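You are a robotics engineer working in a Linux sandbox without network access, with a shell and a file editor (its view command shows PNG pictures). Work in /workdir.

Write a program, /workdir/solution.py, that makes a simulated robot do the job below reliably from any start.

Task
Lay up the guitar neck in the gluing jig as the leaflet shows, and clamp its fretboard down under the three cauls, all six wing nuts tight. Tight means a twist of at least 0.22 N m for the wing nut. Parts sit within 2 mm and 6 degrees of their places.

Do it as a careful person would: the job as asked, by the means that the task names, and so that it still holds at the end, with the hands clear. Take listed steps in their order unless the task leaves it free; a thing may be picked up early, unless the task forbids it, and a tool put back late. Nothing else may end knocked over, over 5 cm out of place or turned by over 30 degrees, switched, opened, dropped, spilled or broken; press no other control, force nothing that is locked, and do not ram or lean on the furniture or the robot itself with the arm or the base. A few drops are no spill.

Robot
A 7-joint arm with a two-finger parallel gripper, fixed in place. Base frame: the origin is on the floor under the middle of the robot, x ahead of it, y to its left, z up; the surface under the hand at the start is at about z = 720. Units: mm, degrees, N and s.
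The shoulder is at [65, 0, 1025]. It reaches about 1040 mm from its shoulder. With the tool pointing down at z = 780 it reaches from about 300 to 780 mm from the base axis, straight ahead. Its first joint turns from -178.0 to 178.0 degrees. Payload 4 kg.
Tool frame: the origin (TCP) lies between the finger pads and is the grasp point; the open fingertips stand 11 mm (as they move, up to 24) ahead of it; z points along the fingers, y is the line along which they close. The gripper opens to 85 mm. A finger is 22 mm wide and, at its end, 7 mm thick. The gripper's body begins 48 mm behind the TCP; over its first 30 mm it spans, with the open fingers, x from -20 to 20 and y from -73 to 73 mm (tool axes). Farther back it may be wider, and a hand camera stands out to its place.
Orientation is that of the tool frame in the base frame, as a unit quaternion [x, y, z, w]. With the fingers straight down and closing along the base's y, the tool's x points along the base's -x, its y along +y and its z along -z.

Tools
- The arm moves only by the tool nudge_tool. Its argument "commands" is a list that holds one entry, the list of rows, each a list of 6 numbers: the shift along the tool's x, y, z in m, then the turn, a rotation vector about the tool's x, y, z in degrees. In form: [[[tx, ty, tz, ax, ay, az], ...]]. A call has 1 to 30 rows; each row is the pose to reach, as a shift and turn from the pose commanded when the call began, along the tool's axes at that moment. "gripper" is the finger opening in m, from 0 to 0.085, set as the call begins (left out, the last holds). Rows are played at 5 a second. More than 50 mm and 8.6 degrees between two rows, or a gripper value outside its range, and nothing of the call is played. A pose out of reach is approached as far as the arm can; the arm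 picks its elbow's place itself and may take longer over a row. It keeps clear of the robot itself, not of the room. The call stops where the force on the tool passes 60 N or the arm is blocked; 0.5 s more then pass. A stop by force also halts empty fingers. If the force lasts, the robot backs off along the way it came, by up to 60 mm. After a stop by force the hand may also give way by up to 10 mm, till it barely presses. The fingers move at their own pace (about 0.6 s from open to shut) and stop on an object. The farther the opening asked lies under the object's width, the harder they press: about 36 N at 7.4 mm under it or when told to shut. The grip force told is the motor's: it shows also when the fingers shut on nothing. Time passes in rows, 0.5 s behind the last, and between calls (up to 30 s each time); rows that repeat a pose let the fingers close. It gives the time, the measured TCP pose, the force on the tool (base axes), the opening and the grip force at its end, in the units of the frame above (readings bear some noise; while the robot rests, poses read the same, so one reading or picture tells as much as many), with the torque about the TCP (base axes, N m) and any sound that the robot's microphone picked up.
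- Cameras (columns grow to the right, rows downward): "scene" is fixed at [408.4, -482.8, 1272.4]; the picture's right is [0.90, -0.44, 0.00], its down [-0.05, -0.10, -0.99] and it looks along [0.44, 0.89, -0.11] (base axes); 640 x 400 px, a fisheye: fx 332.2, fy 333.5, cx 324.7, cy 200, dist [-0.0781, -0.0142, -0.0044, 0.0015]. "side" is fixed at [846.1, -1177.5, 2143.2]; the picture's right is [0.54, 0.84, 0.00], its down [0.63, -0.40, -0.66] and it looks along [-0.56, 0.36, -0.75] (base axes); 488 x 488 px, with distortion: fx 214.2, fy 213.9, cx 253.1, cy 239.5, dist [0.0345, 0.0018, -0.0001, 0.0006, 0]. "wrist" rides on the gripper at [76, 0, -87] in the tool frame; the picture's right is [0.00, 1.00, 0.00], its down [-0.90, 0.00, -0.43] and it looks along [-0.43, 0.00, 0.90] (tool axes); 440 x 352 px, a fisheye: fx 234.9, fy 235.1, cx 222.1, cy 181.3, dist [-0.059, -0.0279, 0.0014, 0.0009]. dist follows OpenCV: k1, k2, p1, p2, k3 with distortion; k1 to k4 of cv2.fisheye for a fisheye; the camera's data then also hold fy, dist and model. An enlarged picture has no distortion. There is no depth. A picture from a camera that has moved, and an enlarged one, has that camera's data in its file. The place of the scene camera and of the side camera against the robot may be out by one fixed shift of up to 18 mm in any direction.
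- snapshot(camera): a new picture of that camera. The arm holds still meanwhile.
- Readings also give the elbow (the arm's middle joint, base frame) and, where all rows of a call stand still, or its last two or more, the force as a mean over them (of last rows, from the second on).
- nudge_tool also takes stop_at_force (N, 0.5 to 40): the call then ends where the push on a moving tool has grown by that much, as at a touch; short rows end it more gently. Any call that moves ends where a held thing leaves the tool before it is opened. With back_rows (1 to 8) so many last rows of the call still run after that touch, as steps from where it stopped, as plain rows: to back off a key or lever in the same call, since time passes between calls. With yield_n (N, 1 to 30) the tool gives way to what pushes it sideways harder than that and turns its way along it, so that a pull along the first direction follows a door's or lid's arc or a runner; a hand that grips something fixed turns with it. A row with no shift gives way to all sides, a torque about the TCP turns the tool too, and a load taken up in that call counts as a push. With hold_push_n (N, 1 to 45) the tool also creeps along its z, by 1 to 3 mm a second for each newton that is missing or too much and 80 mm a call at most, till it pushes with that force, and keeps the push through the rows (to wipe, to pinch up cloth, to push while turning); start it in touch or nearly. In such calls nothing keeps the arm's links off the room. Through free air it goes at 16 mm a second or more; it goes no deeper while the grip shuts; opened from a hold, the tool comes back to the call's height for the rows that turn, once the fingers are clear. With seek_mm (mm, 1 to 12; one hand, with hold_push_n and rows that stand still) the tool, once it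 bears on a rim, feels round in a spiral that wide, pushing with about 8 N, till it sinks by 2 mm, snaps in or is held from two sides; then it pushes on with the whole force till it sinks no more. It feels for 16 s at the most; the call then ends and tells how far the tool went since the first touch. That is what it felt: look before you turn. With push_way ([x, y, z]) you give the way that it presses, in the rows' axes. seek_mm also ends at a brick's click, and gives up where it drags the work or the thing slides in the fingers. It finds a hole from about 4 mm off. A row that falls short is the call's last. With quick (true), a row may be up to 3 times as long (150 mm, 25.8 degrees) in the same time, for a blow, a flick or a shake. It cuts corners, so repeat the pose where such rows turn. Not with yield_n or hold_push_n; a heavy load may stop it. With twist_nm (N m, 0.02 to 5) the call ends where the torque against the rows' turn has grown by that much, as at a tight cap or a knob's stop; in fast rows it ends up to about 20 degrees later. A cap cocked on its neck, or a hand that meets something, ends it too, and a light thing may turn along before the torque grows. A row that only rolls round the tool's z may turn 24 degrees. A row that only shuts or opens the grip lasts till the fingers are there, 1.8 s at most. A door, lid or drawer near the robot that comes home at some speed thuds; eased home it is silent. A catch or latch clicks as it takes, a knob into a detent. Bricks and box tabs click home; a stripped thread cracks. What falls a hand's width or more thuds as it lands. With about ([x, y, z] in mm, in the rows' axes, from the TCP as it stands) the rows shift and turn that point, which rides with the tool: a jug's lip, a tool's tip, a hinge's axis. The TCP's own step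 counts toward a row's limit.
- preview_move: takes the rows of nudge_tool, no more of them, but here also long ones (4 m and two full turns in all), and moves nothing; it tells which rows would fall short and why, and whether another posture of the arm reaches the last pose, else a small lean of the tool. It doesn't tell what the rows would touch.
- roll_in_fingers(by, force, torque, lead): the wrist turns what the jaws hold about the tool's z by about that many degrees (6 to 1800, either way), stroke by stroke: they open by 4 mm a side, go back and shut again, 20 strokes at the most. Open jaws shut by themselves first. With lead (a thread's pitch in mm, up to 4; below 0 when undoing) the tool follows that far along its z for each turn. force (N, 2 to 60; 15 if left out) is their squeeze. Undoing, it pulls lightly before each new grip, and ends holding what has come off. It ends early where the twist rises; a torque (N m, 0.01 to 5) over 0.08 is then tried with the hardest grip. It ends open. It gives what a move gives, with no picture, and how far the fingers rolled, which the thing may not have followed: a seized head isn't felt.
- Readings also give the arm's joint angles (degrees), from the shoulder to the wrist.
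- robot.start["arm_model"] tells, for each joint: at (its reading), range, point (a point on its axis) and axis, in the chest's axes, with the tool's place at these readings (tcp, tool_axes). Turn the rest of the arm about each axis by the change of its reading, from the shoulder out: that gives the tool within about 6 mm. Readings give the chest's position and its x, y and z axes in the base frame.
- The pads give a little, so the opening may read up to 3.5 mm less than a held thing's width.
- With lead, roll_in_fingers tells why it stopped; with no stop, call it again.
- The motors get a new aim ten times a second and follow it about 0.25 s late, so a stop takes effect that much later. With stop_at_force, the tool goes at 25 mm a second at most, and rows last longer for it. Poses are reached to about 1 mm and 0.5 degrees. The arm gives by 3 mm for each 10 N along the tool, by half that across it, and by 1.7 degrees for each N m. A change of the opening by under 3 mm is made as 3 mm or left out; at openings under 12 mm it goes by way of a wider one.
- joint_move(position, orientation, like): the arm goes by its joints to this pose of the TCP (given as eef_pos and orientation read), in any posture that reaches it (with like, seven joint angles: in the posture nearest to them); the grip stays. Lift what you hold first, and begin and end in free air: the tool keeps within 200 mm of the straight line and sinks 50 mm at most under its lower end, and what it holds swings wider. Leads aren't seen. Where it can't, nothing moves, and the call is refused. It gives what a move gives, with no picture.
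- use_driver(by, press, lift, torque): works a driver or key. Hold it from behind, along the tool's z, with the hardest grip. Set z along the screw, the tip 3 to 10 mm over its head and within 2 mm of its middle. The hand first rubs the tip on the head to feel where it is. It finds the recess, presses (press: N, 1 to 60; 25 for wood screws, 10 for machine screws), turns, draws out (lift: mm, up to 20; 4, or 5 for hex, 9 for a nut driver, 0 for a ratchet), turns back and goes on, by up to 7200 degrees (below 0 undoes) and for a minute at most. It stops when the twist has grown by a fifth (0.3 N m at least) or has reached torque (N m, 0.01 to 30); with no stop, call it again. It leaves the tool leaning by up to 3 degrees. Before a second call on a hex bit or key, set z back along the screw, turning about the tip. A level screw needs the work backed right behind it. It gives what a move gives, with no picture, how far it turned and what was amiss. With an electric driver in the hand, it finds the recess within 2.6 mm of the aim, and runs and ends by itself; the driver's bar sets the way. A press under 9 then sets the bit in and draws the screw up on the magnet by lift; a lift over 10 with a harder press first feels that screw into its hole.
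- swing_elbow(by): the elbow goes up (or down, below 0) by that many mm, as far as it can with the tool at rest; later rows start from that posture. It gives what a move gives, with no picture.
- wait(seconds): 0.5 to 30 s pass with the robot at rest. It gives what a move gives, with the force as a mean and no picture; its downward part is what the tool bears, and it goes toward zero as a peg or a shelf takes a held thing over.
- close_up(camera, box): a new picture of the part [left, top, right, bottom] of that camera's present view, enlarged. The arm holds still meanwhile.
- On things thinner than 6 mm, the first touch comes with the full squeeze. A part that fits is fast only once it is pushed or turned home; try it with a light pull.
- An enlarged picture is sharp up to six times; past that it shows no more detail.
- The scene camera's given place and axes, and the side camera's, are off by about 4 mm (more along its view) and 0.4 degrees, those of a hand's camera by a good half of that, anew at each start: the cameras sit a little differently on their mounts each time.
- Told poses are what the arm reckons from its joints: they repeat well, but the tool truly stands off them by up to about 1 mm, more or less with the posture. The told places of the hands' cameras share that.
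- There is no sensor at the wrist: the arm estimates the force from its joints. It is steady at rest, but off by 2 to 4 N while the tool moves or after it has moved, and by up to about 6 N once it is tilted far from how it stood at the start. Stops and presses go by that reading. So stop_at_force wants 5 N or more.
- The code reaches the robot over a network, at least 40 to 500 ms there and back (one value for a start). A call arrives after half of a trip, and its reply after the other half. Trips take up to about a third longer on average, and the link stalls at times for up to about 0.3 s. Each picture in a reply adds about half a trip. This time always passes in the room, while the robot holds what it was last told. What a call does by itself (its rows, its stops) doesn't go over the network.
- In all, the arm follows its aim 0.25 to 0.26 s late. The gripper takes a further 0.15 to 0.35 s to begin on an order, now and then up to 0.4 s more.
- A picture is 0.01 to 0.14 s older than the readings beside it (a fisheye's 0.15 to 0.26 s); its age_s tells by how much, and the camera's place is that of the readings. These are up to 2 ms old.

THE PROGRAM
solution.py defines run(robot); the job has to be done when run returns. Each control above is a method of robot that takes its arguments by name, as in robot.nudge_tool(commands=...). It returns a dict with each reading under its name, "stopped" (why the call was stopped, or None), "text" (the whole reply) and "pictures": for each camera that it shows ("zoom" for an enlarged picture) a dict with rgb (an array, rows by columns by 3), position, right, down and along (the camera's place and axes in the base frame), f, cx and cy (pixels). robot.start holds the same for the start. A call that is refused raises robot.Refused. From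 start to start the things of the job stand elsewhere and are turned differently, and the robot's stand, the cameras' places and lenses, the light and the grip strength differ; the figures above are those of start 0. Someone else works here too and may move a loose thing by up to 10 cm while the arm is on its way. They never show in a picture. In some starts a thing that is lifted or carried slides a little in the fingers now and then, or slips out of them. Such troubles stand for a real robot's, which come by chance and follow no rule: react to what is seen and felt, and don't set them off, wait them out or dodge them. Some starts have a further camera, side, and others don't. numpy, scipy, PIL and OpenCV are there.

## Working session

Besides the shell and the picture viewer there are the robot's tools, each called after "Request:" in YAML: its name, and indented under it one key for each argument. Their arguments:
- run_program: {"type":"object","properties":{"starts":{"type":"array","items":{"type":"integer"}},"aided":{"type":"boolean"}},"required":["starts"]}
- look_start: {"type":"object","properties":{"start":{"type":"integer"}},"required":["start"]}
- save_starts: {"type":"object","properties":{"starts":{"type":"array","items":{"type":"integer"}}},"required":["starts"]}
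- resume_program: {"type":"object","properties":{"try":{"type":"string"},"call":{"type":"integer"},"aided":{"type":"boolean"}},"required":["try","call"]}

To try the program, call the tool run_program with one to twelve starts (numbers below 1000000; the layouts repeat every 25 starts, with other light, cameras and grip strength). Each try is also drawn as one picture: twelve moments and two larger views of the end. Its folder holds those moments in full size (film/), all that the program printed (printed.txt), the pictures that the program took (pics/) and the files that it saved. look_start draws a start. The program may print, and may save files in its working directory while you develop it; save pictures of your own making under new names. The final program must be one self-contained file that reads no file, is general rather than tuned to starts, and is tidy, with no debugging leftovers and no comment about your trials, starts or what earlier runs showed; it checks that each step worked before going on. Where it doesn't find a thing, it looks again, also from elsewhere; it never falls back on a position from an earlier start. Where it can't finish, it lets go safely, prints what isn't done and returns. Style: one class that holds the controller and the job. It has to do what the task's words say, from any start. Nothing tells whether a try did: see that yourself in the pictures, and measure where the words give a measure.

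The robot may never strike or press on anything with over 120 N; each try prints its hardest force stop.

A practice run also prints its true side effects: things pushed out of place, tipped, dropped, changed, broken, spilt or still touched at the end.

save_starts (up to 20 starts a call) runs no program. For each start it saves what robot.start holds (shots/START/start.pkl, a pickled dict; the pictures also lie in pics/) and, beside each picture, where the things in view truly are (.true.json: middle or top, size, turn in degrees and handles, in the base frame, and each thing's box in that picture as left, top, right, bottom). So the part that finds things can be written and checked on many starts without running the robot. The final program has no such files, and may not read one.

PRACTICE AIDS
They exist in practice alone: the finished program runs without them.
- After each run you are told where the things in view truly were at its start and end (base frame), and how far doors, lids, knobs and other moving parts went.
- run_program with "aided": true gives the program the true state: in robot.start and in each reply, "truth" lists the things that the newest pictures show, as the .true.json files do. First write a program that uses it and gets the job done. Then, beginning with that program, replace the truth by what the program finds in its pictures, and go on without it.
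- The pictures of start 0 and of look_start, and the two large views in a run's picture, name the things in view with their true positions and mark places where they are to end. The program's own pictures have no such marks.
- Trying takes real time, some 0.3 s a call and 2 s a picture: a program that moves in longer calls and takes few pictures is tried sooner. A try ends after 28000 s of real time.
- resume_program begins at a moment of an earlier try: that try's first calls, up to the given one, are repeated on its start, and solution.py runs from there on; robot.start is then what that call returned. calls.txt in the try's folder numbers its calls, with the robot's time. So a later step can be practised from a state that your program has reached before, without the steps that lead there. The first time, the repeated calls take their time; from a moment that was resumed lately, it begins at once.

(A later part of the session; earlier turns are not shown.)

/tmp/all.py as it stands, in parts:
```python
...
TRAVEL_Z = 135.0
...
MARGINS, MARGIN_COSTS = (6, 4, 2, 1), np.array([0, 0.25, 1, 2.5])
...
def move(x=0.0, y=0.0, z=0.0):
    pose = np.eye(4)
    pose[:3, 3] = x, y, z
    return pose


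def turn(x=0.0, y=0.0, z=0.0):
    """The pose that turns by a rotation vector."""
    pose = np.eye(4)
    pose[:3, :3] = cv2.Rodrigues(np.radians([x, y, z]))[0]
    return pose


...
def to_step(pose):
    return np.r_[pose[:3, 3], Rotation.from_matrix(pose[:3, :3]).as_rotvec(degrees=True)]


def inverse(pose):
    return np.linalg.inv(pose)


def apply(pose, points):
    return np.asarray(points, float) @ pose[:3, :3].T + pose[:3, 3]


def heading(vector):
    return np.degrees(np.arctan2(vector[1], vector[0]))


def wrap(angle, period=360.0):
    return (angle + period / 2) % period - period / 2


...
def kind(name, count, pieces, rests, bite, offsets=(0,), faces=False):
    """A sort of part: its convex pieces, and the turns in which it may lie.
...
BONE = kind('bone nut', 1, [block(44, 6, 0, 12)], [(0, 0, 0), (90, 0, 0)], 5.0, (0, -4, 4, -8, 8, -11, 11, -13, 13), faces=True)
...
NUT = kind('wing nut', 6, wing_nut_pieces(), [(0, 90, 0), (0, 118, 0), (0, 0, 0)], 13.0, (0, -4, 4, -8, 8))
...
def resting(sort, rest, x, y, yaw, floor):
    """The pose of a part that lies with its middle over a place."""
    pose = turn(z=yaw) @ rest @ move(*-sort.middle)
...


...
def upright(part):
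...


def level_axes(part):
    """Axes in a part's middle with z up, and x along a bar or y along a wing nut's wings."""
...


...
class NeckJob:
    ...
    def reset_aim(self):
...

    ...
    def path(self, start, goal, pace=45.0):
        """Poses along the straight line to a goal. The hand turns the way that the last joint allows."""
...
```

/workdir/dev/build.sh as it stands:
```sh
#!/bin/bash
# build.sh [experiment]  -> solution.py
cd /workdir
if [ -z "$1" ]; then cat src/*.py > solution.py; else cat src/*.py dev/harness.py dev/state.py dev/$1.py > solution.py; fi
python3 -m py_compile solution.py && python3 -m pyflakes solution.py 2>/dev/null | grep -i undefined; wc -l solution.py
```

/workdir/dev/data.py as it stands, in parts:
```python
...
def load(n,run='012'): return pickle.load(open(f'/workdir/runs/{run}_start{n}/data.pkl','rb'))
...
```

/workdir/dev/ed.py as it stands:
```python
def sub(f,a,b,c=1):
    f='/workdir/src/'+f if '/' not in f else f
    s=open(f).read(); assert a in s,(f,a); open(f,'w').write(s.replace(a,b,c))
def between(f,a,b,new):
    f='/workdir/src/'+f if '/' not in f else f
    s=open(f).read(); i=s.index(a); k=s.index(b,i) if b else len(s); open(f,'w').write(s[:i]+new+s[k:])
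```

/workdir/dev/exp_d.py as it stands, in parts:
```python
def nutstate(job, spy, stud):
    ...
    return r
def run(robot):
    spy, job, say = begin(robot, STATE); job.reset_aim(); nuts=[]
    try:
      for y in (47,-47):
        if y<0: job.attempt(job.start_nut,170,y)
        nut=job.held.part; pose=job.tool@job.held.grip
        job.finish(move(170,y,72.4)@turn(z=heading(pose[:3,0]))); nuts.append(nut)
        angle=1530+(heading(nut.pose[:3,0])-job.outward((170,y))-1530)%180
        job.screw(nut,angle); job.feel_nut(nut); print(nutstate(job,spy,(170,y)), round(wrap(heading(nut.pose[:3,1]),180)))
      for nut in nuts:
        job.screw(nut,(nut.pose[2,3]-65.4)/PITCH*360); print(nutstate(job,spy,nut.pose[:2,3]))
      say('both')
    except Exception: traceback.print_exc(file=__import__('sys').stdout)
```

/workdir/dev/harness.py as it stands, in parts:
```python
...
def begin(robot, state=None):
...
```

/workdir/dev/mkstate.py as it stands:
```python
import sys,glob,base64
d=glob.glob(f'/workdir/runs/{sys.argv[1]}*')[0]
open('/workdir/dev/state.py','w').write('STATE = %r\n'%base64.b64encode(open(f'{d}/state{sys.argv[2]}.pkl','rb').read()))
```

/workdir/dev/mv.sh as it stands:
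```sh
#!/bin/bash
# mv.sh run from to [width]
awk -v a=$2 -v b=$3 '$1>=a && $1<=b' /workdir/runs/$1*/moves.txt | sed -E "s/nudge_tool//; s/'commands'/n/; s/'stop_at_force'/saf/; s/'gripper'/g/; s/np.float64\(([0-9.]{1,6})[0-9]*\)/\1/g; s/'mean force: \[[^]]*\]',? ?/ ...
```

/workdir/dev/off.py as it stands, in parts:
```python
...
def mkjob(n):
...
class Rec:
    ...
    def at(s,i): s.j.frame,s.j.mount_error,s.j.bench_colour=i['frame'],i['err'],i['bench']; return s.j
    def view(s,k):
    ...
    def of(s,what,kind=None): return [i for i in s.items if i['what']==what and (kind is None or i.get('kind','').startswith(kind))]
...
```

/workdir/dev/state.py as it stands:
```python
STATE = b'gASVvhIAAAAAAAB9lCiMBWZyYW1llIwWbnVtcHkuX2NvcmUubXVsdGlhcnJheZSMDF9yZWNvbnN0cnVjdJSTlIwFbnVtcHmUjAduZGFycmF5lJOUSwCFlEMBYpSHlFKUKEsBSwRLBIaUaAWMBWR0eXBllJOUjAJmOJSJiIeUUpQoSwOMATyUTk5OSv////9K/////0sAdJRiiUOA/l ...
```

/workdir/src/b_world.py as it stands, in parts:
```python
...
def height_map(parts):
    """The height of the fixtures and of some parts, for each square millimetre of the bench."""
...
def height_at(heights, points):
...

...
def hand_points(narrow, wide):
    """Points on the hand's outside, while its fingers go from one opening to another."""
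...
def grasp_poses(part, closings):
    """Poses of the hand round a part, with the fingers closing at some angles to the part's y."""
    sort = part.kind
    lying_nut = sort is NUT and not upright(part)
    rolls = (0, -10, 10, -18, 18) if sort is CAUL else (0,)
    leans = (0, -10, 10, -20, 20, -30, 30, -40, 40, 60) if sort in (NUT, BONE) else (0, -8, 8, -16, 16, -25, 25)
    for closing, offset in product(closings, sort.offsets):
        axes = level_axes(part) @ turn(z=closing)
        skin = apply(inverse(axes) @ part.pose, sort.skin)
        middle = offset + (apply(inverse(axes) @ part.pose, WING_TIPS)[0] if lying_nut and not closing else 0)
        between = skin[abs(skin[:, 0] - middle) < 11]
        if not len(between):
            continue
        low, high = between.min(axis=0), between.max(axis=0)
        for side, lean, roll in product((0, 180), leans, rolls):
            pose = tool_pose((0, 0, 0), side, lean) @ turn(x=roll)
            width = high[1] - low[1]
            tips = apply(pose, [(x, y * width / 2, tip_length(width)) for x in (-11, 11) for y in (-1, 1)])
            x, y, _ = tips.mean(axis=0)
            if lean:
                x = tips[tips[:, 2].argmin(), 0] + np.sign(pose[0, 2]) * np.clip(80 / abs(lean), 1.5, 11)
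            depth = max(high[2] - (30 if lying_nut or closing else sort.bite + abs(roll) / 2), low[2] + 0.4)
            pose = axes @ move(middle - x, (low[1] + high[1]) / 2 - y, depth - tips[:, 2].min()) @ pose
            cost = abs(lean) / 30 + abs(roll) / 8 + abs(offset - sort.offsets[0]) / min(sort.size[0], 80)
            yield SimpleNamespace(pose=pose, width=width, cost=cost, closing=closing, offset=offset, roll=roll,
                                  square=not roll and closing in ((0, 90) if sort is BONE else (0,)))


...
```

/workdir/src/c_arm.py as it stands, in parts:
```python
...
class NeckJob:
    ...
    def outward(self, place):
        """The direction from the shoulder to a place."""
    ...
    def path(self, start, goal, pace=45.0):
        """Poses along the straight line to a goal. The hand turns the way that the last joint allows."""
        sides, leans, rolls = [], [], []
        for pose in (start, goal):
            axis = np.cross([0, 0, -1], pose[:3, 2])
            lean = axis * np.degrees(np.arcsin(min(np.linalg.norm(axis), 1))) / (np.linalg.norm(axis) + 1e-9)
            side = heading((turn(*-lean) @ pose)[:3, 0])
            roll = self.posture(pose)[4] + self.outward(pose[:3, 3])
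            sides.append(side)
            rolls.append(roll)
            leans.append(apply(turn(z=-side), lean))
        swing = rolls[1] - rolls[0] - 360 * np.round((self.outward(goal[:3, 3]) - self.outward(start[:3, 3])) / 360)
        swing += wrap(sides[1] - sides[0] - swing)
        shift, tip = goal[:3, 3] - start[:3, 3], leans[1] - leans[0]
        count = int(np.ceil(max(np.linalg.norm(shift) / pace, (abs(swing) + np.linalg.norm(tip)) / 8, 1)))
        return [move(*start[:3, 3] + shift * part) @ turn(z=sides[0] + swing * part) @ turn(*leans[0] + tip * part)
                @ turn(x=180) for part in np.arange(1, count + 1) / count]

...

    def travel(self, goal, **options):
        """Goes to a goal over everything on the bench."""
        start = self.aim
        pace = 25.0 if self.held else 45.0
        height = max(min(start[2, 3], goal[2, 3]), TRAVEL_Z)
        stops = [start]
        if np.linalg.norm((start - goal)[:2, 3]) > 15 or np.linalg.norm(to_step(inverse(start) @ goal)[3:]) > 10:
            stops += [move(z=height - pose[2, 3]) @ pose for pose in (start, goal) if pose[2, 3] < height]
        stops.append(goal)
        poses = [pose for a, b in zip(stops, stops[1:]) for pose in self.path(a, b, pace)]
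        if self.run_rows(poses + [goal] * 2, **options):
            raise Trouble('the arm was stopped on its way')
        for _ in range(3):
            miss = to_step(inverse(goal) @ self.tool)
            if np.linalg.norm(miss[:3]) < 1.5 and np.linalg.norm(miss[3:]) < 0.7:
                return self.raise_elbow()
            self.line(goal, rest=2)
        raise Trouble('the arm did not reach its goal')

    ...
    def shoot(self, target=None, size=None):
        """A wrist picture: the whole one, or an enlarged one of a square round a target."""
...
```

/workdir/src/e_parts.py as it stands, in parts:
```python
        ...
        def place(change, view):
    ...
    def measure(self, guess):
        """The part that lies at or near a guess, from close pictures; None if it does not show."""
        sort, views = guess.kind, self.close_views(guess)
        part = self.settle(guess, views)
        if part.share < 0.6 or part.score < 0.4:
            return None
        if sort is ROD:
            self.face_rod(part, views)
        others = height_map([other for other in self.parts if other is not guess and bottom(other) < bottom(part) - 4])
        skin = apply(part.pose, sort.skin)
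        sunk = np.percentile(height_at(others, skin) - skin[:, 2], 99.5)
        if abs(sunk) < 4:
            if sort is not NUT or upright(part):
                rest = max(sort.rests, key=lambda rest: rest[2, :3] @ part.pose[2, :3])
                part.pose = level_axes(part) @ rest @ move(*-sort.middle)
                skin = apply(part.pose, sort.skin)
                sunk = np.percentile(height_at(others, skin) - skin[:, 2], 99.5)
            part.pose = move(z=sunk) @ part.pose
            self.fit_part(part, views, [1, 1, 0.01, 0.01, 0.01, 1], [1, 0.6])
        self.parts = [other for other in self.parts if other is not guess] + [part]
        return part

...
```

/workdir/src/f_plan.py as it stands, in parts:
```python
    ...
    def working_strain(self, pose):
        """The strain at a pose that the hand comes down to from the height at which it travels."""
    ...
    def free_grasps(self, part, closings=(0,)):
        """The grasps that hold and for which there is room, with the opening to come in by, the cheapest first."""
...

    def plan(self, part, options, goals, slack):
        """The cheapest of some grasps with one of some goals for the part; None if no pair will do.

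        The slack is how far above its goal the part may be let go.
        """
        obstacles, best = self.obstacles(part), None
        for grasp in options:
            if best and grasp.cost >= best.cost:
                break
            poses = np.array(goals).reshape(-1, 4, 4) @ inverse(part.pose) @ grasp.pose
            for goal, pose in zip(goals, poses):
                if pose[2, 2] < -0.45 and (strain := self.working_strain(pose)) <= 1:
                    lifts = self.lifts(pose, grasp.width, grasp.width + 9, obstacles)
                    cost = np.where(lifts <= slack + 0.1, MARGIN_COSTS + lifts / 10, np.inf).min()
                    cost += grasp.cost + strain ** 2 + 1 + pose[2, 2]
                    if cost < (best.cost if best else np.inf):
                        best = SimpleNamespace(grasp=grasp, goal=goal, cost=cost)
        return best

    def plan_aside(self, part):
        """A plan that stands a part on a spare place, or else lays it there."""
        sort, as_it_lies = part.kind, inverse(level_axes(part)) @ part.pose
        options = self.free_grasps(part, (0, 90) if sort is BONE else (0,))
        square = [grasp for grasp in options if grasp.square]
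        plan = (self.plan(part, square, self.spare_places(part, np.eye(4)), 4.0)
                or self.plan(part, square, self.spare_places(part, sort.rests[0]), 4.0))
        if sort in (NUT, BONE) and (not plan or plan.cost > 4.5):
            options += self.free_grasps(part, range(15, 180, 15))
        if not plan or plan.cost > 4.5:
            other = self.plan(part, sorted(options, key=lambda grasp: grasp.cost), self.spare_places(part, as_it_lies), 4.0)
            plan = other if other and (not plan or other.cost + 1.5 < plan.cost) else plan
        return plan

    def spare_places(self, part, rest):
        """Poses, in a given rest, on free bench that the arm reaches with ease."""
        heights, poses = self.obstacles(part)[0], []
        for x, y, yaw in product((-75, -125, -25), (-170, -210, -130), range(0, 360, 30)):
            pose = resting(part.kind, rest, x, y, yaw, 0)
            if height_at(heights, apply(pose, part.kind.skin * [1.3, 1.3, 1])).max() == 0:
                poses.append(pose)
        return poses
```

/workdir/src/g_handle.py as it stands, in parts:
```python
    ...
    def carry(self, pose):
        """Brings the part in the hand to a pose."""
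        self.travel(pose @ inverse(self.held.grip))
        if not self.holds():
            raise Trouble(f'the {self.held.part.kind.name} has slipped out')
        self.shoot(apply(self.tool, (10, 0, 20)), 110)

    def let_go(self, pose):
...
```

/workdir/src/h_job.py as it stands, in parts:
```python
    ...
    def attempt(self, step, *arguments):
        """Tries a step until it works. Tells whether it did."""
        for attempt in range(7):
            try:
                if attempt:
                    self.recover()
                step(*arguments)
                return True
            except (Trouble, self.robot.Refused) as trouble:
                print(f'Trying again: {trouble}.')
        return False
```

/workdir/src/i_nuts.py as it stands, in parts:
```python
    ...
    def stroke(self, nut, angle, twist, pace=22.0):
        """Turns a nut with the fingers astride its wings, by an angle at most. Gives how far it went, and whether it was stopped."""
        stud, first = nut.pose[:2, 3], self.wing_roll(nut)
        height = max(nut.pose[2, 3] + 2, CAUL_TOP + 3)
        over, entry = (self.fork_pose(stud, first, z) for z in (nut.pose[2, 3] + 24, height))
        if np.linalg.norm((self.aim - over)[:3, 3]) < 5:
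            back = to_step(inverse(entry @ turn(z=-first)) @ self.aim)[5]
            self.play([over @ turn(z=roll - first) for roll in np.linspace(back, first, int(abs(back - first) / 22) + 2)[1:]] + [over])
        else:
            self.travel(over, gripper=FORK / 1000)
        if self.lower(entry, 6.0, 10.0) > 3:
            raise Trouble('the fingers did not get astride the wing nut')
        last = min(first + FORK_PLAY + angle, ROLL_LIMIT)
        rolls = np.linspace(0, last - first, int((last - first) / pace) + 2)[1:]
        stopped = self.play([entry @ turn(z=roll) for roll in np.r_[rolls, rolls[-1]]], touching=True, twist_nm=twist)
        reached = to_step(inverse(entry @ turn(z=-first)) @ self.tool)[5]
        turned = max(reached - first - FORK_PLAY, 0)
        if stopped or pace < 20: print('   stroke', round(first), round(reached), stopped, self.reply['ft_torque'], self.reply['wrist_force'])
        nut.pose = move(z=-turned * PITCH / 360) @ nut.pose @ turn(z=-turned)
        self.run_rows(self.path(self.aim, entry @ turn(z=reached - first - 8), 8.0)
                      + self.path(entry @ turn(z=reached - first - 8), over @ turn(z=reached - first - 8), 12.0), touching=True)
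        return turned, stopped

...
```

View /workdir/pics/m.png

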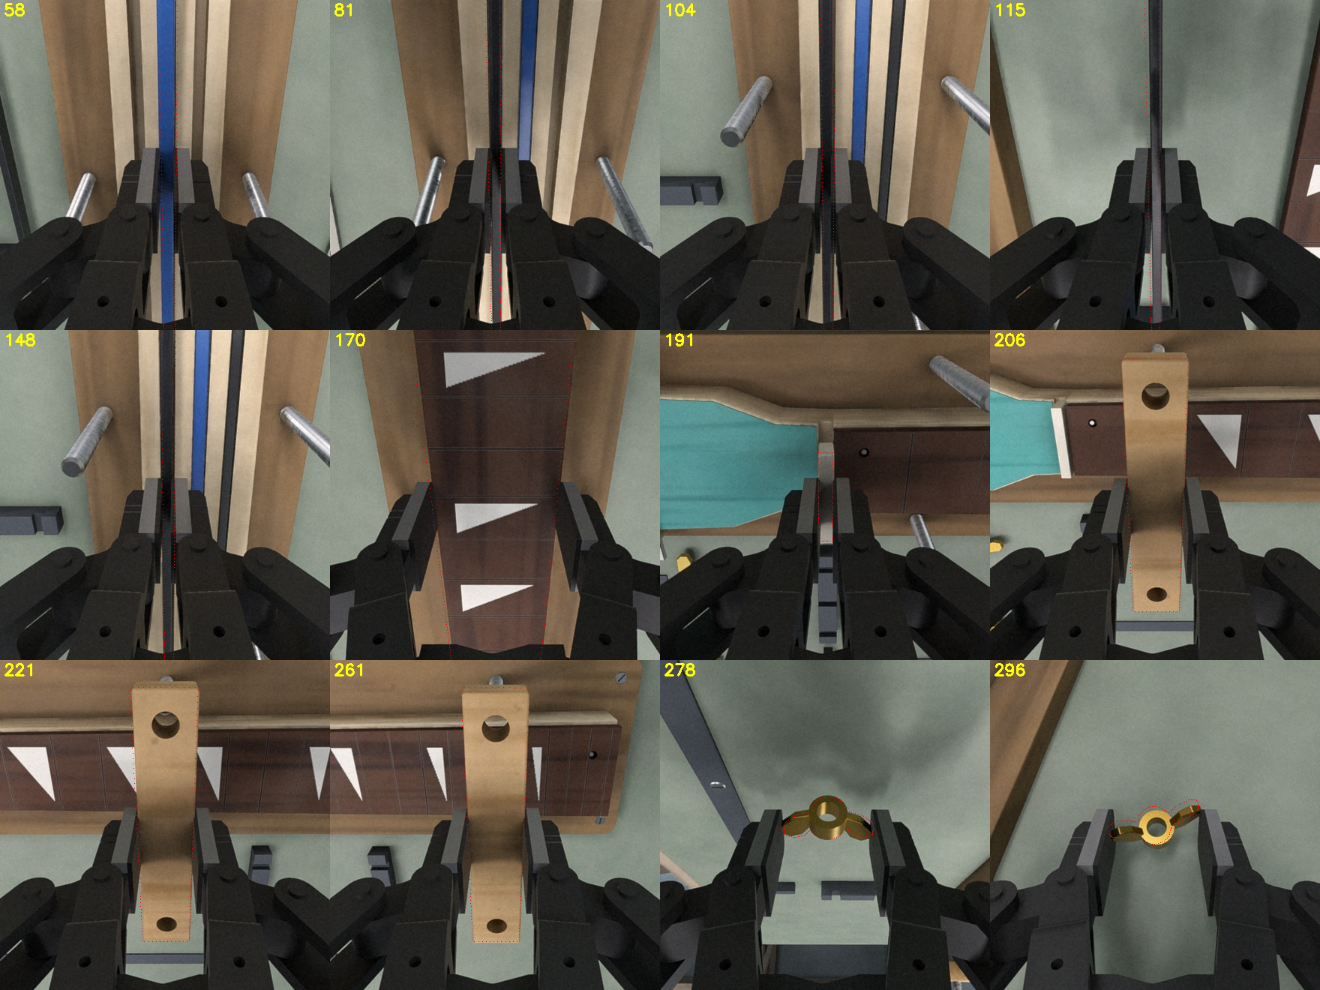

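```bash
cd /workdir; python3 - <<'E'
import sys; sys.path.insert(0,'dev')
from off import *
r=Rec('015_start0')
ims=[]
for i in r.of('settle','caul'):
    if i['call'] in (183,303,167):
        j=r.at(i)
        for k in i['views']:
            v=r.view(k); ims.append(cv2.resize(v.picture['rgb'],(420,420)))
        print([t for t in r.V[k]['truth'] if 'caul' in t['name']][:1])
cv2.imwrite('pics/m.png',np.vstack([np.hstack(ims[0::2]),np.hstack(ims[1::2])])[...,::-1])
E
```

```text
[{'name': 'cork-faced caul', 'centre': [554.0, 14.0, 729.0], 'size': [22.0, 118.0, 19.0], 'yaw': 42.0, 'tilt': 0, 'foot_top_z': [720.0, 739.0]}]
[{'name': 'cork-faced caul', 'centre': [554.0, 14.0, 729.0], 'size': [22.0, 118.0, 19.0], 'yaw': 42.0, 'tilt': 0, 'foot_top_z': [720.0, 739.0]}]
[{'name': 'cork-faced caul', 'centre': [546.0, 13.0, 731.0], 'size': [22.0, 118.0, 19.0], 'yaw': 151.0, 'tilt': 90, 'foot_top_z': [720.0, 742.0]}]
```

View /workdir/pics/m.png

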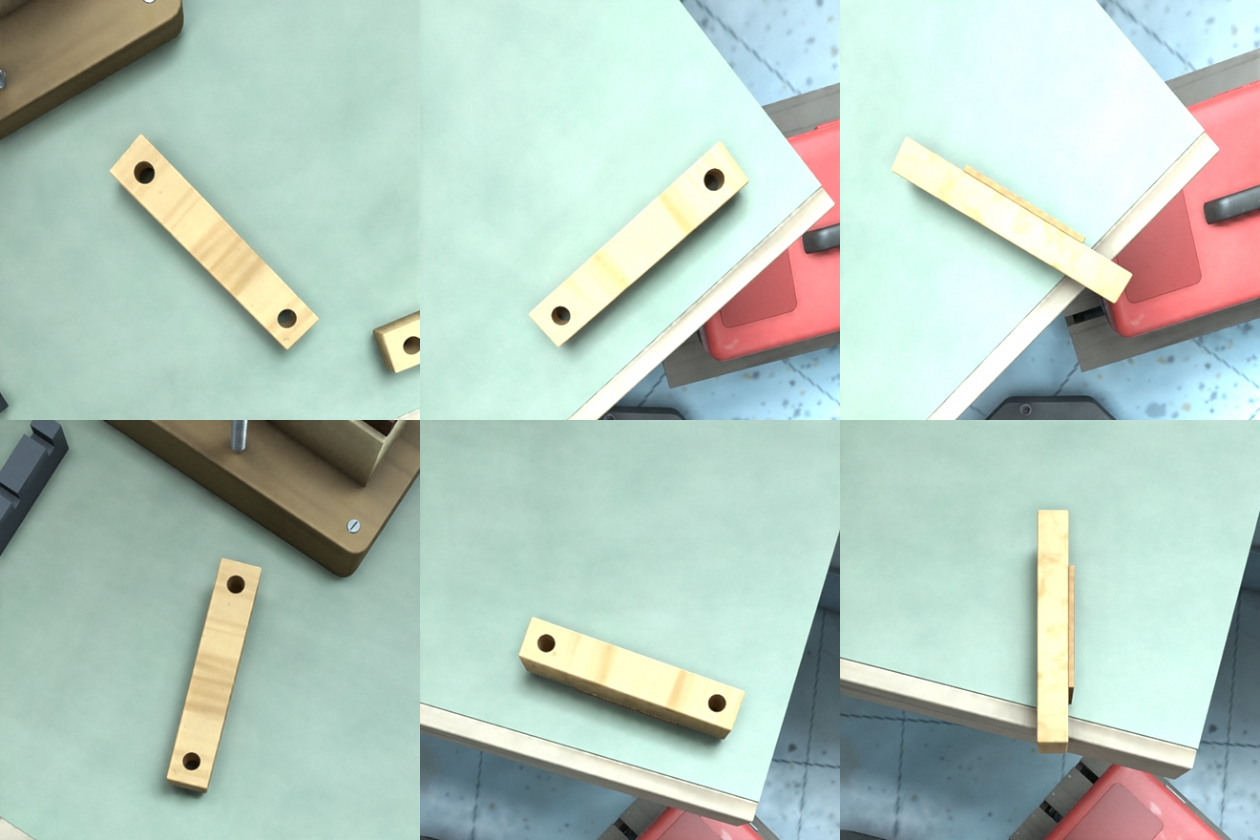

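```bash
cd /workdir; python3 - <<'E'
import sys; sys.path.insert(0,'dev')
from ed import *
between('c_arm.py','    def travel(self','        poses = [pose for a, b','''    def carrying_stops(self, goal):
        """Poses on the way to a goal at which the hand and its part are just safely over everything."""
        part, width = self.held.part, round(self.held.width)
        heights = height_map([other for other in self.parts if other is not part])
        heights = np.maximum(cv2.dilate(heights, np.ones((41, 41))), 16)
        points = np.vstack([hand_points(width, width), apply(self.held.grip, part.kind.skin)])
        poses = [self.aim] + self.path(self.aim, goal, 25.0)
        lifts = [(height_at(heights, swept) + 10 - swept[:, 2]).max() for swept in (apply(pose, points) for pose in poses)]
        levels = ndimage.maximum_filter1d([pose[2, 3] + max(lift, 0) for pose, lift in zip(poses, lifts)], 3)
        return [move(z=level - pose[2, 3]) @ pose for pose, level in zip(poses, levels)]

    def travel(self, goal, **options):
        """Goes to a goal over everything on the bench."""
        start = self.aim
        pace = 26.0 if self.held else 45.0
        height = max(min(start[2, 3], goal[2, 3]), TRAVEL_Z)
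        stops = [start]
        if np.linalg.norm((start - goal)[:2, 3]) > 15 or np.linalg.norm(to_step(inverse(start) @ goal)[3:]) > 10:
            stops += (self.carrying_stops(goal) if self.held else
                      [move(z=height - pose[2, 3]) @ pose for pose in (start, goal) if pose[2, 3] < height])
        stops.append(goal)
''')
sub('c_arm.py',"(abs(swing) + np.linalg.norm(tip)) / 8, 1)))","(abs(swing) + np.linalg.norm(tip)) / 8, 1) - 0.03))")
between('f_plan.py','    def plan(self','    def spare_places','''    def plan(self, part, options, goals, slack):
        """The cheapest of some grasps with one of some goals for the part; None if no pair will do.

        The slack is how far above its goal the part may be let go.
        """
        obstacles, best = self.obstacles(part), None
        for grasp in options:
            if best and grasp.cost >= best.cost:
                break
            poses = np.array(goals).reshape(-1, 4, 4) @ inverse(part.pose) @ grasp.pose
            for goal, pose in zip(goals, poses):
                if pose[2, 2] < -0.45 and (strain := self.working_strain(pose)) <= 1:
                    lifts = self.lifts(pose, grasp.width, grasp.width + 9, obstacles)
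                    cost = np.where(lifts <= slack + 0.1, MARGIN_COSTS + lifts / 10, np.inf).min()
                    cost += grasp.cost + strain ** 2 + 1 + pose[2, 2] + 5 * (1 - goal[2, 2]) * (goal[2, 2] > 0.9)
                    if cost < (best.cost if best else np.inf):
                        way = self.path(grasp.pose, pose)
                        cost += len(way) / 50
                        if cost < (best.cost if best else np.inf) and max(map(self.strain, way)) < 1.05:
                            best = SimpleNamespace(grasp=grasp, goal=goal, cost=cost)
        return best

    def plan_upright(self, part):
        """A plan that stands a part on a spare place. A wing nut rights itself from a small tilt."""
        sort = part.kind
        square = [grasp for grasp in self.free_grasps(part, (0, 90) if sort is BONE else (0,)) if grasp.square]
        tilts = (0, 20 * np.sign(-part.pose[2, 0])) if sort is NUT and not upright(part) else (0,)
        return self.plan(part, square, [pose for tilt in tilts for pose in self.spare_places(part, turn(y=tilt))], 4.0)

    def plan_aside(self, part):
        """A plan that stands a part on a spare place, or else lays it there, turned so that it can be stood up."""
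        sort, plan = part.kind, self.plan_upright(part)
        if plan and plan.cost < 4.5:
            return plan
        home, places, costs = part.pose, self.spare_places(part, inverse(level_axes(part)) @ part.pose)[:12], []
        for part.pose in places:
            onward = self.plan_upright(part)
            costs.append(onward.cost if onward else 99)
        part.pose = home
        options = self.free_grasps(part, range(0, 180, 15) if sort in (NUT, BONE) else (0,))
        other = self.plan(part, options, [pose for pose, cost in zip(places, costs) if cost < min(costs) + 0.7], 4.0)
        return other if other and (not plan or other.cost + 1.5 < plan.cost) else plan

''')
sub('b_world.py',"-40, 40, 60)","-40, 40, 50, 60)")
sub('g_handle.py',"\n        self.shoot(apply(self.tool, (10, 0, 20)), 110)","")
sub('e_parts.py',"        if abs(sunk) < 4:\n","        if sunk > 8:\n            return None\n        if abs(sunk) < 4:\n")
E
cat > dev/t16.py <<'E'
exec(open('/workdir/dev/off.py').read())
import time
cal=pickle.load(open('/workdir/dev/cal.pkl','rb'))
for n in (0,3,7,8):
  j=mkjob(n); j.frame,j.mount_error=cal[n]
  for rest in (turn(y=90)@turn(z=12),turn(y=118)):
    out=[]; t0=time.time()
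    for yaw in range(0,360,30):
        p=SimpleNamespace(kind=NUT,pose=resting(NUT,rest,-75,-170,yaw,0),placed=False); j.parts=[p]
        pl=j.plan_upright(p)
        if pl:
            q=pl.goal@inverse(p.pose)@pl.grasp.pose
            out.append(f'{pl.cost:.1f}:{np.degrees(np.arccos(-pl.grasp.pose[2,2])):.0f}>{np.degrees(np.arccos(-q[2,2])):.0f}{"t" if pl.goal[2,2]<.99 else ""}')
        else: out.append('-')
    print(n,round(j.outward((-75,-170))),' '.join(out),round(time.time()-t0))
E
python3 dev/t16.py
```

```text
0 100 2.6:20>51t 2.8:10>60t 2.7:10>60t 2.9:10>60t 3.2:20>51t 3.2:40>31t 2.8:20>51t 2.7:20>51t 4.3:40>31t - - 3.3:20>51t 10
0 100 3.8:40>58t 3.8:40>58t - - - 4.0:40>58t 4.0:40>58t 4.0:40>58t - - - 4.3:40>58t 4
3 114 2.8:20>51t 2.6:10>60t 2.6:10>60t 2.6:10>60t 3.0:20>51t 3.1:30>41t 2.9:20>51t 2.6:20>51t 3.2:20>51t - - 3.7:30>41t 9
3 114 3.9:40>58t 3.8:40>58t - - - 4.2:40>58t 4.0:40>58t 4.0:40>58t 4.3:40>58t - - - 4
7 68 2.8:10>60t 2.8:10>60t 2.9:10>60t 2.8:10>60t 2.8:10>60t 2.7:20>51t 2.7:20>51t 3.7:10>60t - - 3.2:30>41t 2.6:20>51t 9
7 68 4.0:40>58t 4.2:40>58t - - - 3.8:40>58t 3.8:40>58t 4.5:40>58t - - 4.2:40>58t 3.9:40>58t 4
8 108 2.7:20>51t 2.7:10>60t 2.7:10>60t 2.7:10>60t 3.1:20>51t 3.1:40>31t 2.8:20>51t 2.6:20>51t 3.4:20>51t - - 3.5:30>41t 8
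8 108 3.8:40>58t 3.8:40>58t - - - 4.1:40>58t 4.0:40>58t 4.0:40>58t 4.5:40>58t - - 4.5:40>58t 4
```

```bash
cd /workdir; sed -i 's/for attempt in range(7)/for attempt in range(3)/' src/h_job.py; dev/build.sh exp_d
```

```text
1467 solution.py
```

Request:
resume_program:
  try: "015_start3"
  call: 315
  aided: true

```text
start 3: the program ran to its end; ended at 1081 s after 173 calls; force stops 0; side effects: none; picture: runs/021_start3/film.png
truly, at the start (base frame, mm): truss rod middle [477.0, 180.0, 733.0], turned -90.0 degrees; carbon strip middle [511.0, 180.0, 733.0], turned -90.0 degrees; carbon strip middle [545.0, 180.0, 733.0], turned -90.0 degrees; slotted fretboard middle [421.0, 180.0, 731.0], turned -90.0 degrees; bone nut middle [579.0, -186.0, 726.0], turned 22.0 degrees; cork-faced caul middle [473.0, -111.0, 729.0], turned -73.0 degrees; cork-faced caul middle [385.0, -151.0, 729.0], turned 1.0 degrees; cork-faced caul middle [487.0, -247.0, 729.0], turned 59.0 degrees; wing nut middle [559.0, 503.0, 727.0], turned 33.0 degrees; wing nut middle [402.0, 505.0, 729.0], turned -138.0 degrees; wing nut middle [625.0, 594.0, 727.0], turned 105.0 degrees; wing nut middle [418.0, 439.0, 726.0], turned -33.0 degrees; wing nut middle [537.0, 423.0, 727.0], turned 47.0 degrees; wing nut middle [553.0, 627.0, 727.0], turned -63.0 degrees
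truly, at the end (base frame, mm): slotted fretboard middle [641.0, 96.0, 763.0], turned -90.0 degrees; bone nut middle [641.0, 330.0, 763.0], turned 90.0 degrees; cork-faced caul middle [642.0, 105.0, 775.0], turned -90.0 degrees; cork-faced caul middle [640.0, -65.0, 775.0], turned 90.0 degrees; cork-faced caul middle [641.0, 275.0, 775.0], turned 90.0 degrees; wing nut middle [559.0, 503.0, 727.0], turned 33.0 degrees; wing nut middle [402.0, 505.0, 729.0], turned -138.0 degrees; wing nut middle [625.0, 594.0, 727.0], turned 105.0 degrees; wing nut middle [688.0, -65.0, 796.0], turned -116.0 degrees; wing nut middle [548.0, 417.0, 727.0], turned -26.0 degrees; wing nut middle [594.0, -65.0, 795.0], turned 98.0 degrees; leaflet middle [866.0, 191.0, 853.0], turned -96.0 degrees
   nut height 66.72 reckoned 66.81
[('caul', 0, [766.0, 785.0]), (-6, 787.0)] -6
  [47] settle wing nut at [-317.7 -104.4    7.8] tilt 90 share 0.99 score 0.96
   last look 0.92 [ 0.01 -0.1   0.07 -0.49 -0.03  0.  ]
Trying again: the fingers did not shut on the wing nut.
  [76] settle wing nut at [-522.3  -87.9    6.4] tilt 90 share 1.00 score 0.95
   last look 1.0 [-0.   -0.18  0.42 -0.28  0.    0.  ]
  [91] settle wing nut at [ -30.2 -206.5   11.6] tilt 6 share 0.94 score 0.80
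   last look 0.7 [ 1.19  0.23  0.   -0.   -0.    1.77]
   poke 0.0 0.0 0.0 7.33 [1.0, -0.4, 9.5]
   poke -0.7 1.2124 0.0 7.33 [0.0, -0.4, 9.1]
   poke -0.7 -1.2124 0.0 7.52 [1.4, 0.8, 6.5]
   poke 0.7 1.2124 0.0 4.42 [1.8, -0.2, 3.0]
   down -0.37 [1.3, -0.5, 8.6]
   nut height 67.22 reckoned 67.06
[('caul', 0, [766.0, 785.0]), (-7, 787.0)] -7
[('caul', 0, [766.0, 785.0]), (-26, 786.0)]
[('caul', 0, [766.0, 785.0]), (8, 785.0)]
== both call 173 t=1080.3
```

```bash
cd /workdir; ls runs | tail -5; dev/mv.sh 021 44 58 200; dev/mv.sh 021 77 104 200; ls runs/021*/
```

```text
017_start3
018_start3
019_start3
020_start3
021_start3
44 793.5  {n: 15,g: 0.085} p [-276.6,-147.8,99.1] F [0.4,-0.3,2.4] T [-0.09,0.02,0.22] gap 85.1 0.0 [55,44,24,89,-26,41,21]
46 797.3  {n: 15,g: 0.085} p [-206.4,-79.0,68.7] F [1.2,1.6,3.0] T [-0.38,0.01,0.36] gap 85.1 0.0 [15,52,-7,82,-27,46,102]
48 815.4  {n: 22,g: 0.0454} p [-315.3,-105.0,55.6] F [0.5,-1.1,0.9] T [0.16,0.03,0.19] gap 45.2 0.0 [56,62,34,62,-33,65,-20]
50 818.1  {n: 8,saf: 18.0} p [-315.6,-104.5,21.9] F [0.9,0.3,3.6] T [-0.11,-0.09,0.32] gap 45.2 0.3 [55,65,33,62,-34,62,-19]
51 819.1  {n: 2} p [-315.6,-104.5,22.0] F [1.3,0.4,2.5] T [-0.04,-0.05,0.32] gap 45.2 0.0 [55,65,33,62,-34,62,-19]
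52 820.3  {n: 1,g: 0.0214} p [-315.6,-103.8,24.2] F [0.9,0.2,3.5] T [-0.1,-0.03,0.1] gap 21.7 0.3 [55,64,33,62,-34,62,-19]
53 821.5  {n: 1,g: 0.0317} p [-316.6,-103.9,23.5] F [1.2,0.9,4.0] T [0.05,0.0,0.16] gap 31.2 0.2 [55,65,33,62,-34,62,-20]
54 823.1  {n: 5} p [-315.4,-104.3,62.6] F [0.5,-0.9,-0.3] T [0.02,-0.02,0.06] gap 31.5 0.1 [55,61,34,61,-32,66,-20]
55 827.4  {n: 18,g: 0.085} p [290.6,-69.7,242.1] F [0.9,0.5,0.9] T [-0.16,0.19,0.0] gap 85.1 0.1 [2,33,40,85,-29,62,44]
57 830.0  {n: 9,g: 0.085} p [10.1,-70.5,241.7] F [0.1,-1.7,1.4] T [-0.03,-0.01,0.15] gap 85.1 0.1 [39,30,42,91,-23,58,9]
58 831.2 swing_elbow {'by': 200} p [10.2,-70.4,241.9] F [0.4,-1.6,1.0] T [-0.1,0.13,0.15] gap 85.1 0.1 [36,28,37,91,-19,57,6] None ['out of reach,approached as far as the arm can: row 1']
77 866.3  {n: 18,g: 0.0517} p [-518.4,-95.5,57.5] F [2.7,0.4,1.9] T [-0.29,0.64,0.26] gap 52.4 0.0 [70,67,31,57,-20,35,-22]
79 869.0  {n: 8,saf: 18.0} p [-518.4,-95.2,23.1] F [2.9,0.0,2.5] T [-0.12,0.56,0.36] gap 52.4 0.0 [70,70,30,57,-20,32,-23]
80 870.0  {n: 2} p [-518.3,-95.2,23.1] F [2.7,0.0,2.4] T [-0.12,0.55,0.37] gap 52.4 0.0 [70,70,30,57,-20,32,-23]
81 871.2  {n: 1,g: 0.0277} p [-518.5,-95.2,25.4] F [2.9,-0.8,2.9] T [-0.14,0.41,0.24] gap 38.0 27.5 [70,70,30,57,-20,32,-23]
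82 872.6  {n: 4} p [-518.1,-96.0,49.2] F [3.3,0.7,-0.1] T [-0.27,0.51,0.05] gap 38.0 27.3 [70,67,31,57,-19,34,-23]
83 878.1  {n: 24} p [-39.2,-201.4,40.5] F [-1.5,-0.2,2.8] T [0.23,-0.38,0.32] gap 38.0 27.4 [43,61,20,79,2,77,30]
84 880.3  {n: 8,saf: 18.0} p [-39.4,-200.8,28.0] F [-2.0,0.9,13.2] T [-0.09,-0.23,0.44] gap 38.0 27.3 [43,63,19,78,2,76,30]
85 881.3  {n: 2} p [-39.3,-200.8,28.1] F [-0.9,0.9,4.1] T [-0.01,-0.38,0.44] gap 38.0 27.6 [43,63,19,78,2,76,30]
86 882.5  {n: 1,g: 0.05} p [-39.3,-200.8,28.0] F [-0.9,0.9,3.8] T [0.06,-0.36,0.41] gap 50.0 0.1 [43,63,19,78,2,76,30]
87 883.9  {n: 4} p [-39.1,-200.9,63.2] F [-1.3,-0.1,0.1] T [-0.15,-0.33,0.1] gap 50.0 0.2 [43,59,19,79,3,79,30]
88 887.5  {n: 15,g: 0.085} p [-9.8,-250.8,112.3] F [0.1,0.5,1.6] T [-0.19,-0.08,0.18] gap 84.7 0.0 [36,26,23,123,-18,34,20]
90 891.5  {n: 16,g: 0.085} p [86.2,-230.2,73.4] F [2.3,-0.7,1.7] T [0.01,0.39,0.34] gap 84.7 0.1 [-36,38,-23,125,-27,25,121]
92 895.7  {n: 14,g: 0.0517} p [-30.9,-205.6,62.8] F [0.0,0.3,2.3] T [-0.2,-0.11,0.23] gap 52.1 0.1 [36,40,17,107,-8,42,42]
94 898.3  {n: 6,saf: 12} p [-30.5,-206.2,31.4] F [0.5,-0.9,1.7] T [0.14,-0.05,0.06] gap 52.1 0.0 [34,44,15,108,-8,37,43]
95 899.7  {n: 1,g: 0.0277} p [-30.5,-206.3,31.3] F [0.6,-1.1,1.7] T [0.12,-0.02,0.08] gap 38.0 27.9 [34,44,15,108,-8,37,43]
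96 901.3  {n: 4} p [-29.9,-206.2,56.1] F [0.3,-0.3,-0.5] T [-0.03,0.0,0.08] gap 38.0 27.5 [36,41,17,108,-8,41,44]
97 905.0  {n: 15} p [168.7,-47.1,118.8] F [2.0,-0.5,2.6] T [0.05,0.2,0.17] gap 38.0 27.7 [5,42,11,86,4,52,91]
98 906.6  {n: 5,saf: 25} p [168.7,-46.9,110.7] F [1.0,-0.4,9.5] T [-0.03,0.21,0.07] gap 38.0 27.5 [5,43,10,86,4,51,90]
99 907.5  {n: 1} p [168.7,-46.8,112.8] F [2.2,0.0,2.5] T [-0.06,0.17,0.0] gap 38.0 27.3 [5,43,10,86,4,51,90]
100 909.1  {n: 5,saf: 25} p [167.7,-45.7,110.7] F [0.0,-0.4,9.1] T [0.02,0.01,0.1] gap 38.0 27.4 [5,43,10,86,4,51,90]
101 909.9  {n: 1} p [167.8,-46.1,112.5] F [1.4,0.1,1.9] T [-0.16,0.1,-0.07] gap 38.0 27.2 [5,43,10,86,4,51,90]
102 911.5  {n: 5,saf: 25} p [168.4,-47.7,110.9] F [1.4,0.8,6.5] T [-0.23,-0.04,0.0] gap 38.0 27.4 [5,43,10,86,4,51,90]
103 912.3  {n: 1} p [168.2,-48.3,112.9] F [0.3,0.3,0.5] T [-0.11,0.0,-0.02] gap 38.0 27.2 [5,43,10,86,4,51,90]
104 914.0  {n: 5,saf: 25} p [169.3,-45.0,107.8] F [1.8,-0.2,3.0] T [-0.07,0.04,0.19] gap 38.0 27.5 [4,44,10,86,4,51,90]
calls.txt
film
film.png
moves.txt
pics
printed.txt
rec.pkl
solution.py
state173.pkl
```

```bash
cd /workdir; python3 dev/mkstate.py 021 173; python3 - <<'E'
s=open('dev/exp_d.py').read()
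s=s[:s.index('def run(')]+'''def run(robot):
    spy, job, say = begin(robot, STATE); job.reset_aim()
    nuts=[p for p in job.parts if p.kind is NUT and p.placed]
    try:
      for twist in (0.2,0.3,0.45,0.7,1.0,1.5,2.2):
        for nut in nuts:
          for k in range(3):
            turned,st=job.stroke(nut,120,twist,pace=4 if 0 else 6)
            if st: break
          print(twist, round(turned), round(wrap(heading(nut.pose[:3,1]),180)), nutstate(job,spy,nut.pose[:2,3]), [l for l in job.last.split('\\n') if 'sound' in l or 'crack' in l])
    except Exception: traceback.print_exc(file=__import__('sys').stdout)
'''
open('dev/exp_e.py','w').write(s)
import sys; sys.path.insert(0,'dev')
from ed import *
sub('i_nuts.py',"        nut.pose = move(z=-turned","        self.last = self.reply['text']\n        nut.pose = move(z=-turned")
E
dev/build.sh exp_e
```

```text
1466 solution.py
```

Request:
resume_program:
  try: "021_start3"
  call: 173
  aided: true

```text
start 3: the program ran to its end; ended at 899 s after 194 calls; force stops 0; side effects: none; picture: runs/022_start3/film.png
truly, at the start (base frame, mm): truss rod middle [477.0, 180.0, 733.0], turned -90.0 degrees; carbon strip middle [511.0, 180.0, 733.0], turned -90.0 degrees; carbon strip middle [545.0, 180.0, 733.0], turned -90.0 degrees; slotted fretboard middle [421.0, 180.0, 731.0], turned -90.0 degrees; bone nut middle [579.0, -186.0, 726.0], turned 22.0 degrees; cork-faced caul middle [473.0, -111.0, 729.0], turned -73.0 degrees; cork-faced caul middle [385.0, -151.0, 729.0], turned 1.0 degrees; cork-faced caul middle [487.0, -247.0, 729.0], turned 59.0 degrees; wing nut middle [559.0, 503.0, 727.0], turned 33.0 degrees; wing nut middle [402.0, 505.0, 729.0], turned -138.0 degrees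; wing nut middle [625.0, 594.0, 727.0], turned 105.0 degrees; wing nut middle [418.0, 439.0, 726.0], turned -33.0 degrees; wing nut middle [537.0, 423.0, 727.0], turned 47.0 degrees; wing nut middle [553.0, 627.0, 727.0], turned -63.0 degrees
truly, at the end (base frame, mm): truss rod middle [641.0, 109.0, 755.0], turned -90.0 degrees; carbon strip middle [627.0, 96.0, 755.0], turned 90.0 degrees; carbon strip middle [655.0, 96.0, 755.0], turned 90.0 degrees; slotted fretboard middle [641.0, 97.0, 763.0], turned -90.0 degrees; bone nut middle [579.0, -186.0, 726.0], turned 22.0 degrees; cork-faced caul middle [473.0, -111.0, 729.0], turned -73.0 degrees; cork-faced caul middle [385.0, -151.0, 729.0], turned 1.0 degrees; cork-faced caul middle [487.0, -247.0, 729.0], turned 59.0 degrees; wing nut middle [559.0, 503.0, 727.0], turned 33.0 degrees; wing nut middle [402.0, 505.0, 729.0], turned -138.0 degrees; wing nut middle [625.0, 594.0, 727.0], turned 105.0 degrees; wing nut middle [418.0, 439.0, 726.0], turned -33.0 degrees; wing nut middle [537.0, 423.0, 727.0], turned 47.0 degrees; wing nut middle [553.0, 627.0, 727.0], turned -63.0 degrees; leaflet middle [866.0, 191.0, 853.0], turned -96.0 degrees
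] [1.3, -1.2, 1.3]
   stroke 15 135 False [-0.12, 0.1, 0.21] [0.8, 0.5, 2.5]
   stroke -78 75 False [-0.03, 0.18, 0.04] [1.3, -0.5, 1.9]
0.2 120 41 [] []
   stroke -78 75 False [-0.08, 0.02, 0.05] [-0.2, 0.3, 1.4]
   stroke 42 135 False [-0.01, -0.05, 0.09] [0.3, 0.4, 1.7]
   stroke -78 75 False [-0.24, -0.05, 0.09] [-0.8, 1.2, 0.1]
0.3 120 42 [] []
   stroke 42 135 False [-0.37, 0.31, 0.19] [1.1, 0.7, 1.8]
   stroke -78 75 False [-0.03, 0.16, 0.09] [1.2, -0.5, 1.2]
   stroke 42 135 False [-0.27, -0.09, 0.07] [-0.7, 1.0, 0.3]
0.3 60 -19 [] []
   stroke 42 135 False [0.12, -0.02, 0.15] [0.4, -1.4, 0.1]
   stroke -78 75 False [-0.12, 0.05, 0.25] [0.7, 0.4, 2.7]
   stroke 42 135 False [-0.13, 0.19, 0.04] [1.4, -0.2, 0.6]
0.45 60 -18 [] []
   stroke -78 75 False [-0.05, 0.04, 0.1] [1.7, 0.5, 1.6]
   stroke 42 135 False [-0.03, -0.24, 0.04] [-0.4, -0.6, 0.0]
   stroke -78 75 False [0.08, 0.01, 0.02] [0.7, -1.1, 0.7]
0.45 120 41 [] []
   stroke -78 75 False [-0.15, 0.02, 0.1] [1.0, 0.4, 2.6]
   stroke 42 135 False [0.05, 0.15, 0.07] [1.7, -1.1, 1.7]
   stroke -78 75 False [0.08, -0.08, 0.02] [0.5, -0.9, 1.7]
0.7 120 42 [] []
   stroke 42 135 False [0.22, 0.12, 0.15] [1.5, -1.0, 1.8]
   stroke -78 75 False [-0.16, 0.03, 0.09] [1.4, 0.5, 1.7]
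   stroke 42 135 False [0.05, 0.16, 0.09] [1.5, -0.2, 1.7]
0.7 60 -19 [] []
   stroke 42 135 False [-0.08, -0.17, 0.11] [-0.2, -0.1, 1.9]
   stroke -78 75 False [0.0, 0.12, 0.06] [1.6, -0.3, 1.8]
   stroke 42 135 False [0.03, 0.1, 0.23] [1.2, -0.7, 1.1]
1.0 60 -18 [] []
   stroke -78 75 False [0.05, -0.02, 0.11] [0.7, -0.3, 2.3]
   stroke 42 135 False [-0.09, -0.04, 0.21] [0.7, 0.2, 1.7]
   stroke -78 75 False [0.05, -0.04, 0.16] [-0.4, -0.5, 2.4]
1.0 120 41 [] []
   stroke -78 75 False [-0.05, -0.09, 0.08] [0.2, 0.1, 2.5]
   stroke 42 135 False [-0.18, 0.0, 0.19] [0.4, 0.4, 2.4]
   stroke -78 75 False [-0.26, 0.31, 0.03] [2.3, 1.3, 1.5]
1.5 120 42 [] []
   stroke 42 135 False [0.18, 0.16, 0.07] [2.2, -1.5, 1.8]
   stroke -78 75 False [-0.22, 0.01, 0.07] [0.9, 1.0, 1.7]
   stroke 42 135 False [0.06, 0.08, 0.1] [1.3, -1.1, 0.7]
1.5 60 -19 [] []
   stroke 42 135 False [-0.13, 0.16, 0.17] [1.2, 1.4, 1.2]
   stroke -78 75 False [0.09, 0.16, 0.24] [0.8, -1.3, 2.1]
   stroke 42 135 False [0.0, -0.06, 0.26] [1.0, 0.0, 1.7]
2.2 60 -18 [] []
   stroke -78 75 False [-0.04, 0.18, -0.07] [1.5, -0.4, 0.8]
   stroke 42 135 False [-0.16, 0.06, 0.04] [1.0, 0.3, 3.2]
   stroke -78 75 False [-0.03, 0.2, 0.05] [1.2, -0.4, 1.4]
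2.2 120 41 [] []
```

```bash
cd /workdir; tail -2 runs/021*/calls.txt; head -2 runs/021*/calls.txt; sed -i "s/if stopped or pace < 20: print/if stopped: print/" src/i_nuts.py; dev/build.sh exp_e
```

```text
487 1080.3 s nudge_tool
488 1080.4 s snapshot
1 4.4 s nudge_tool
2 4.5 s snapshot
1466 solution.py
```

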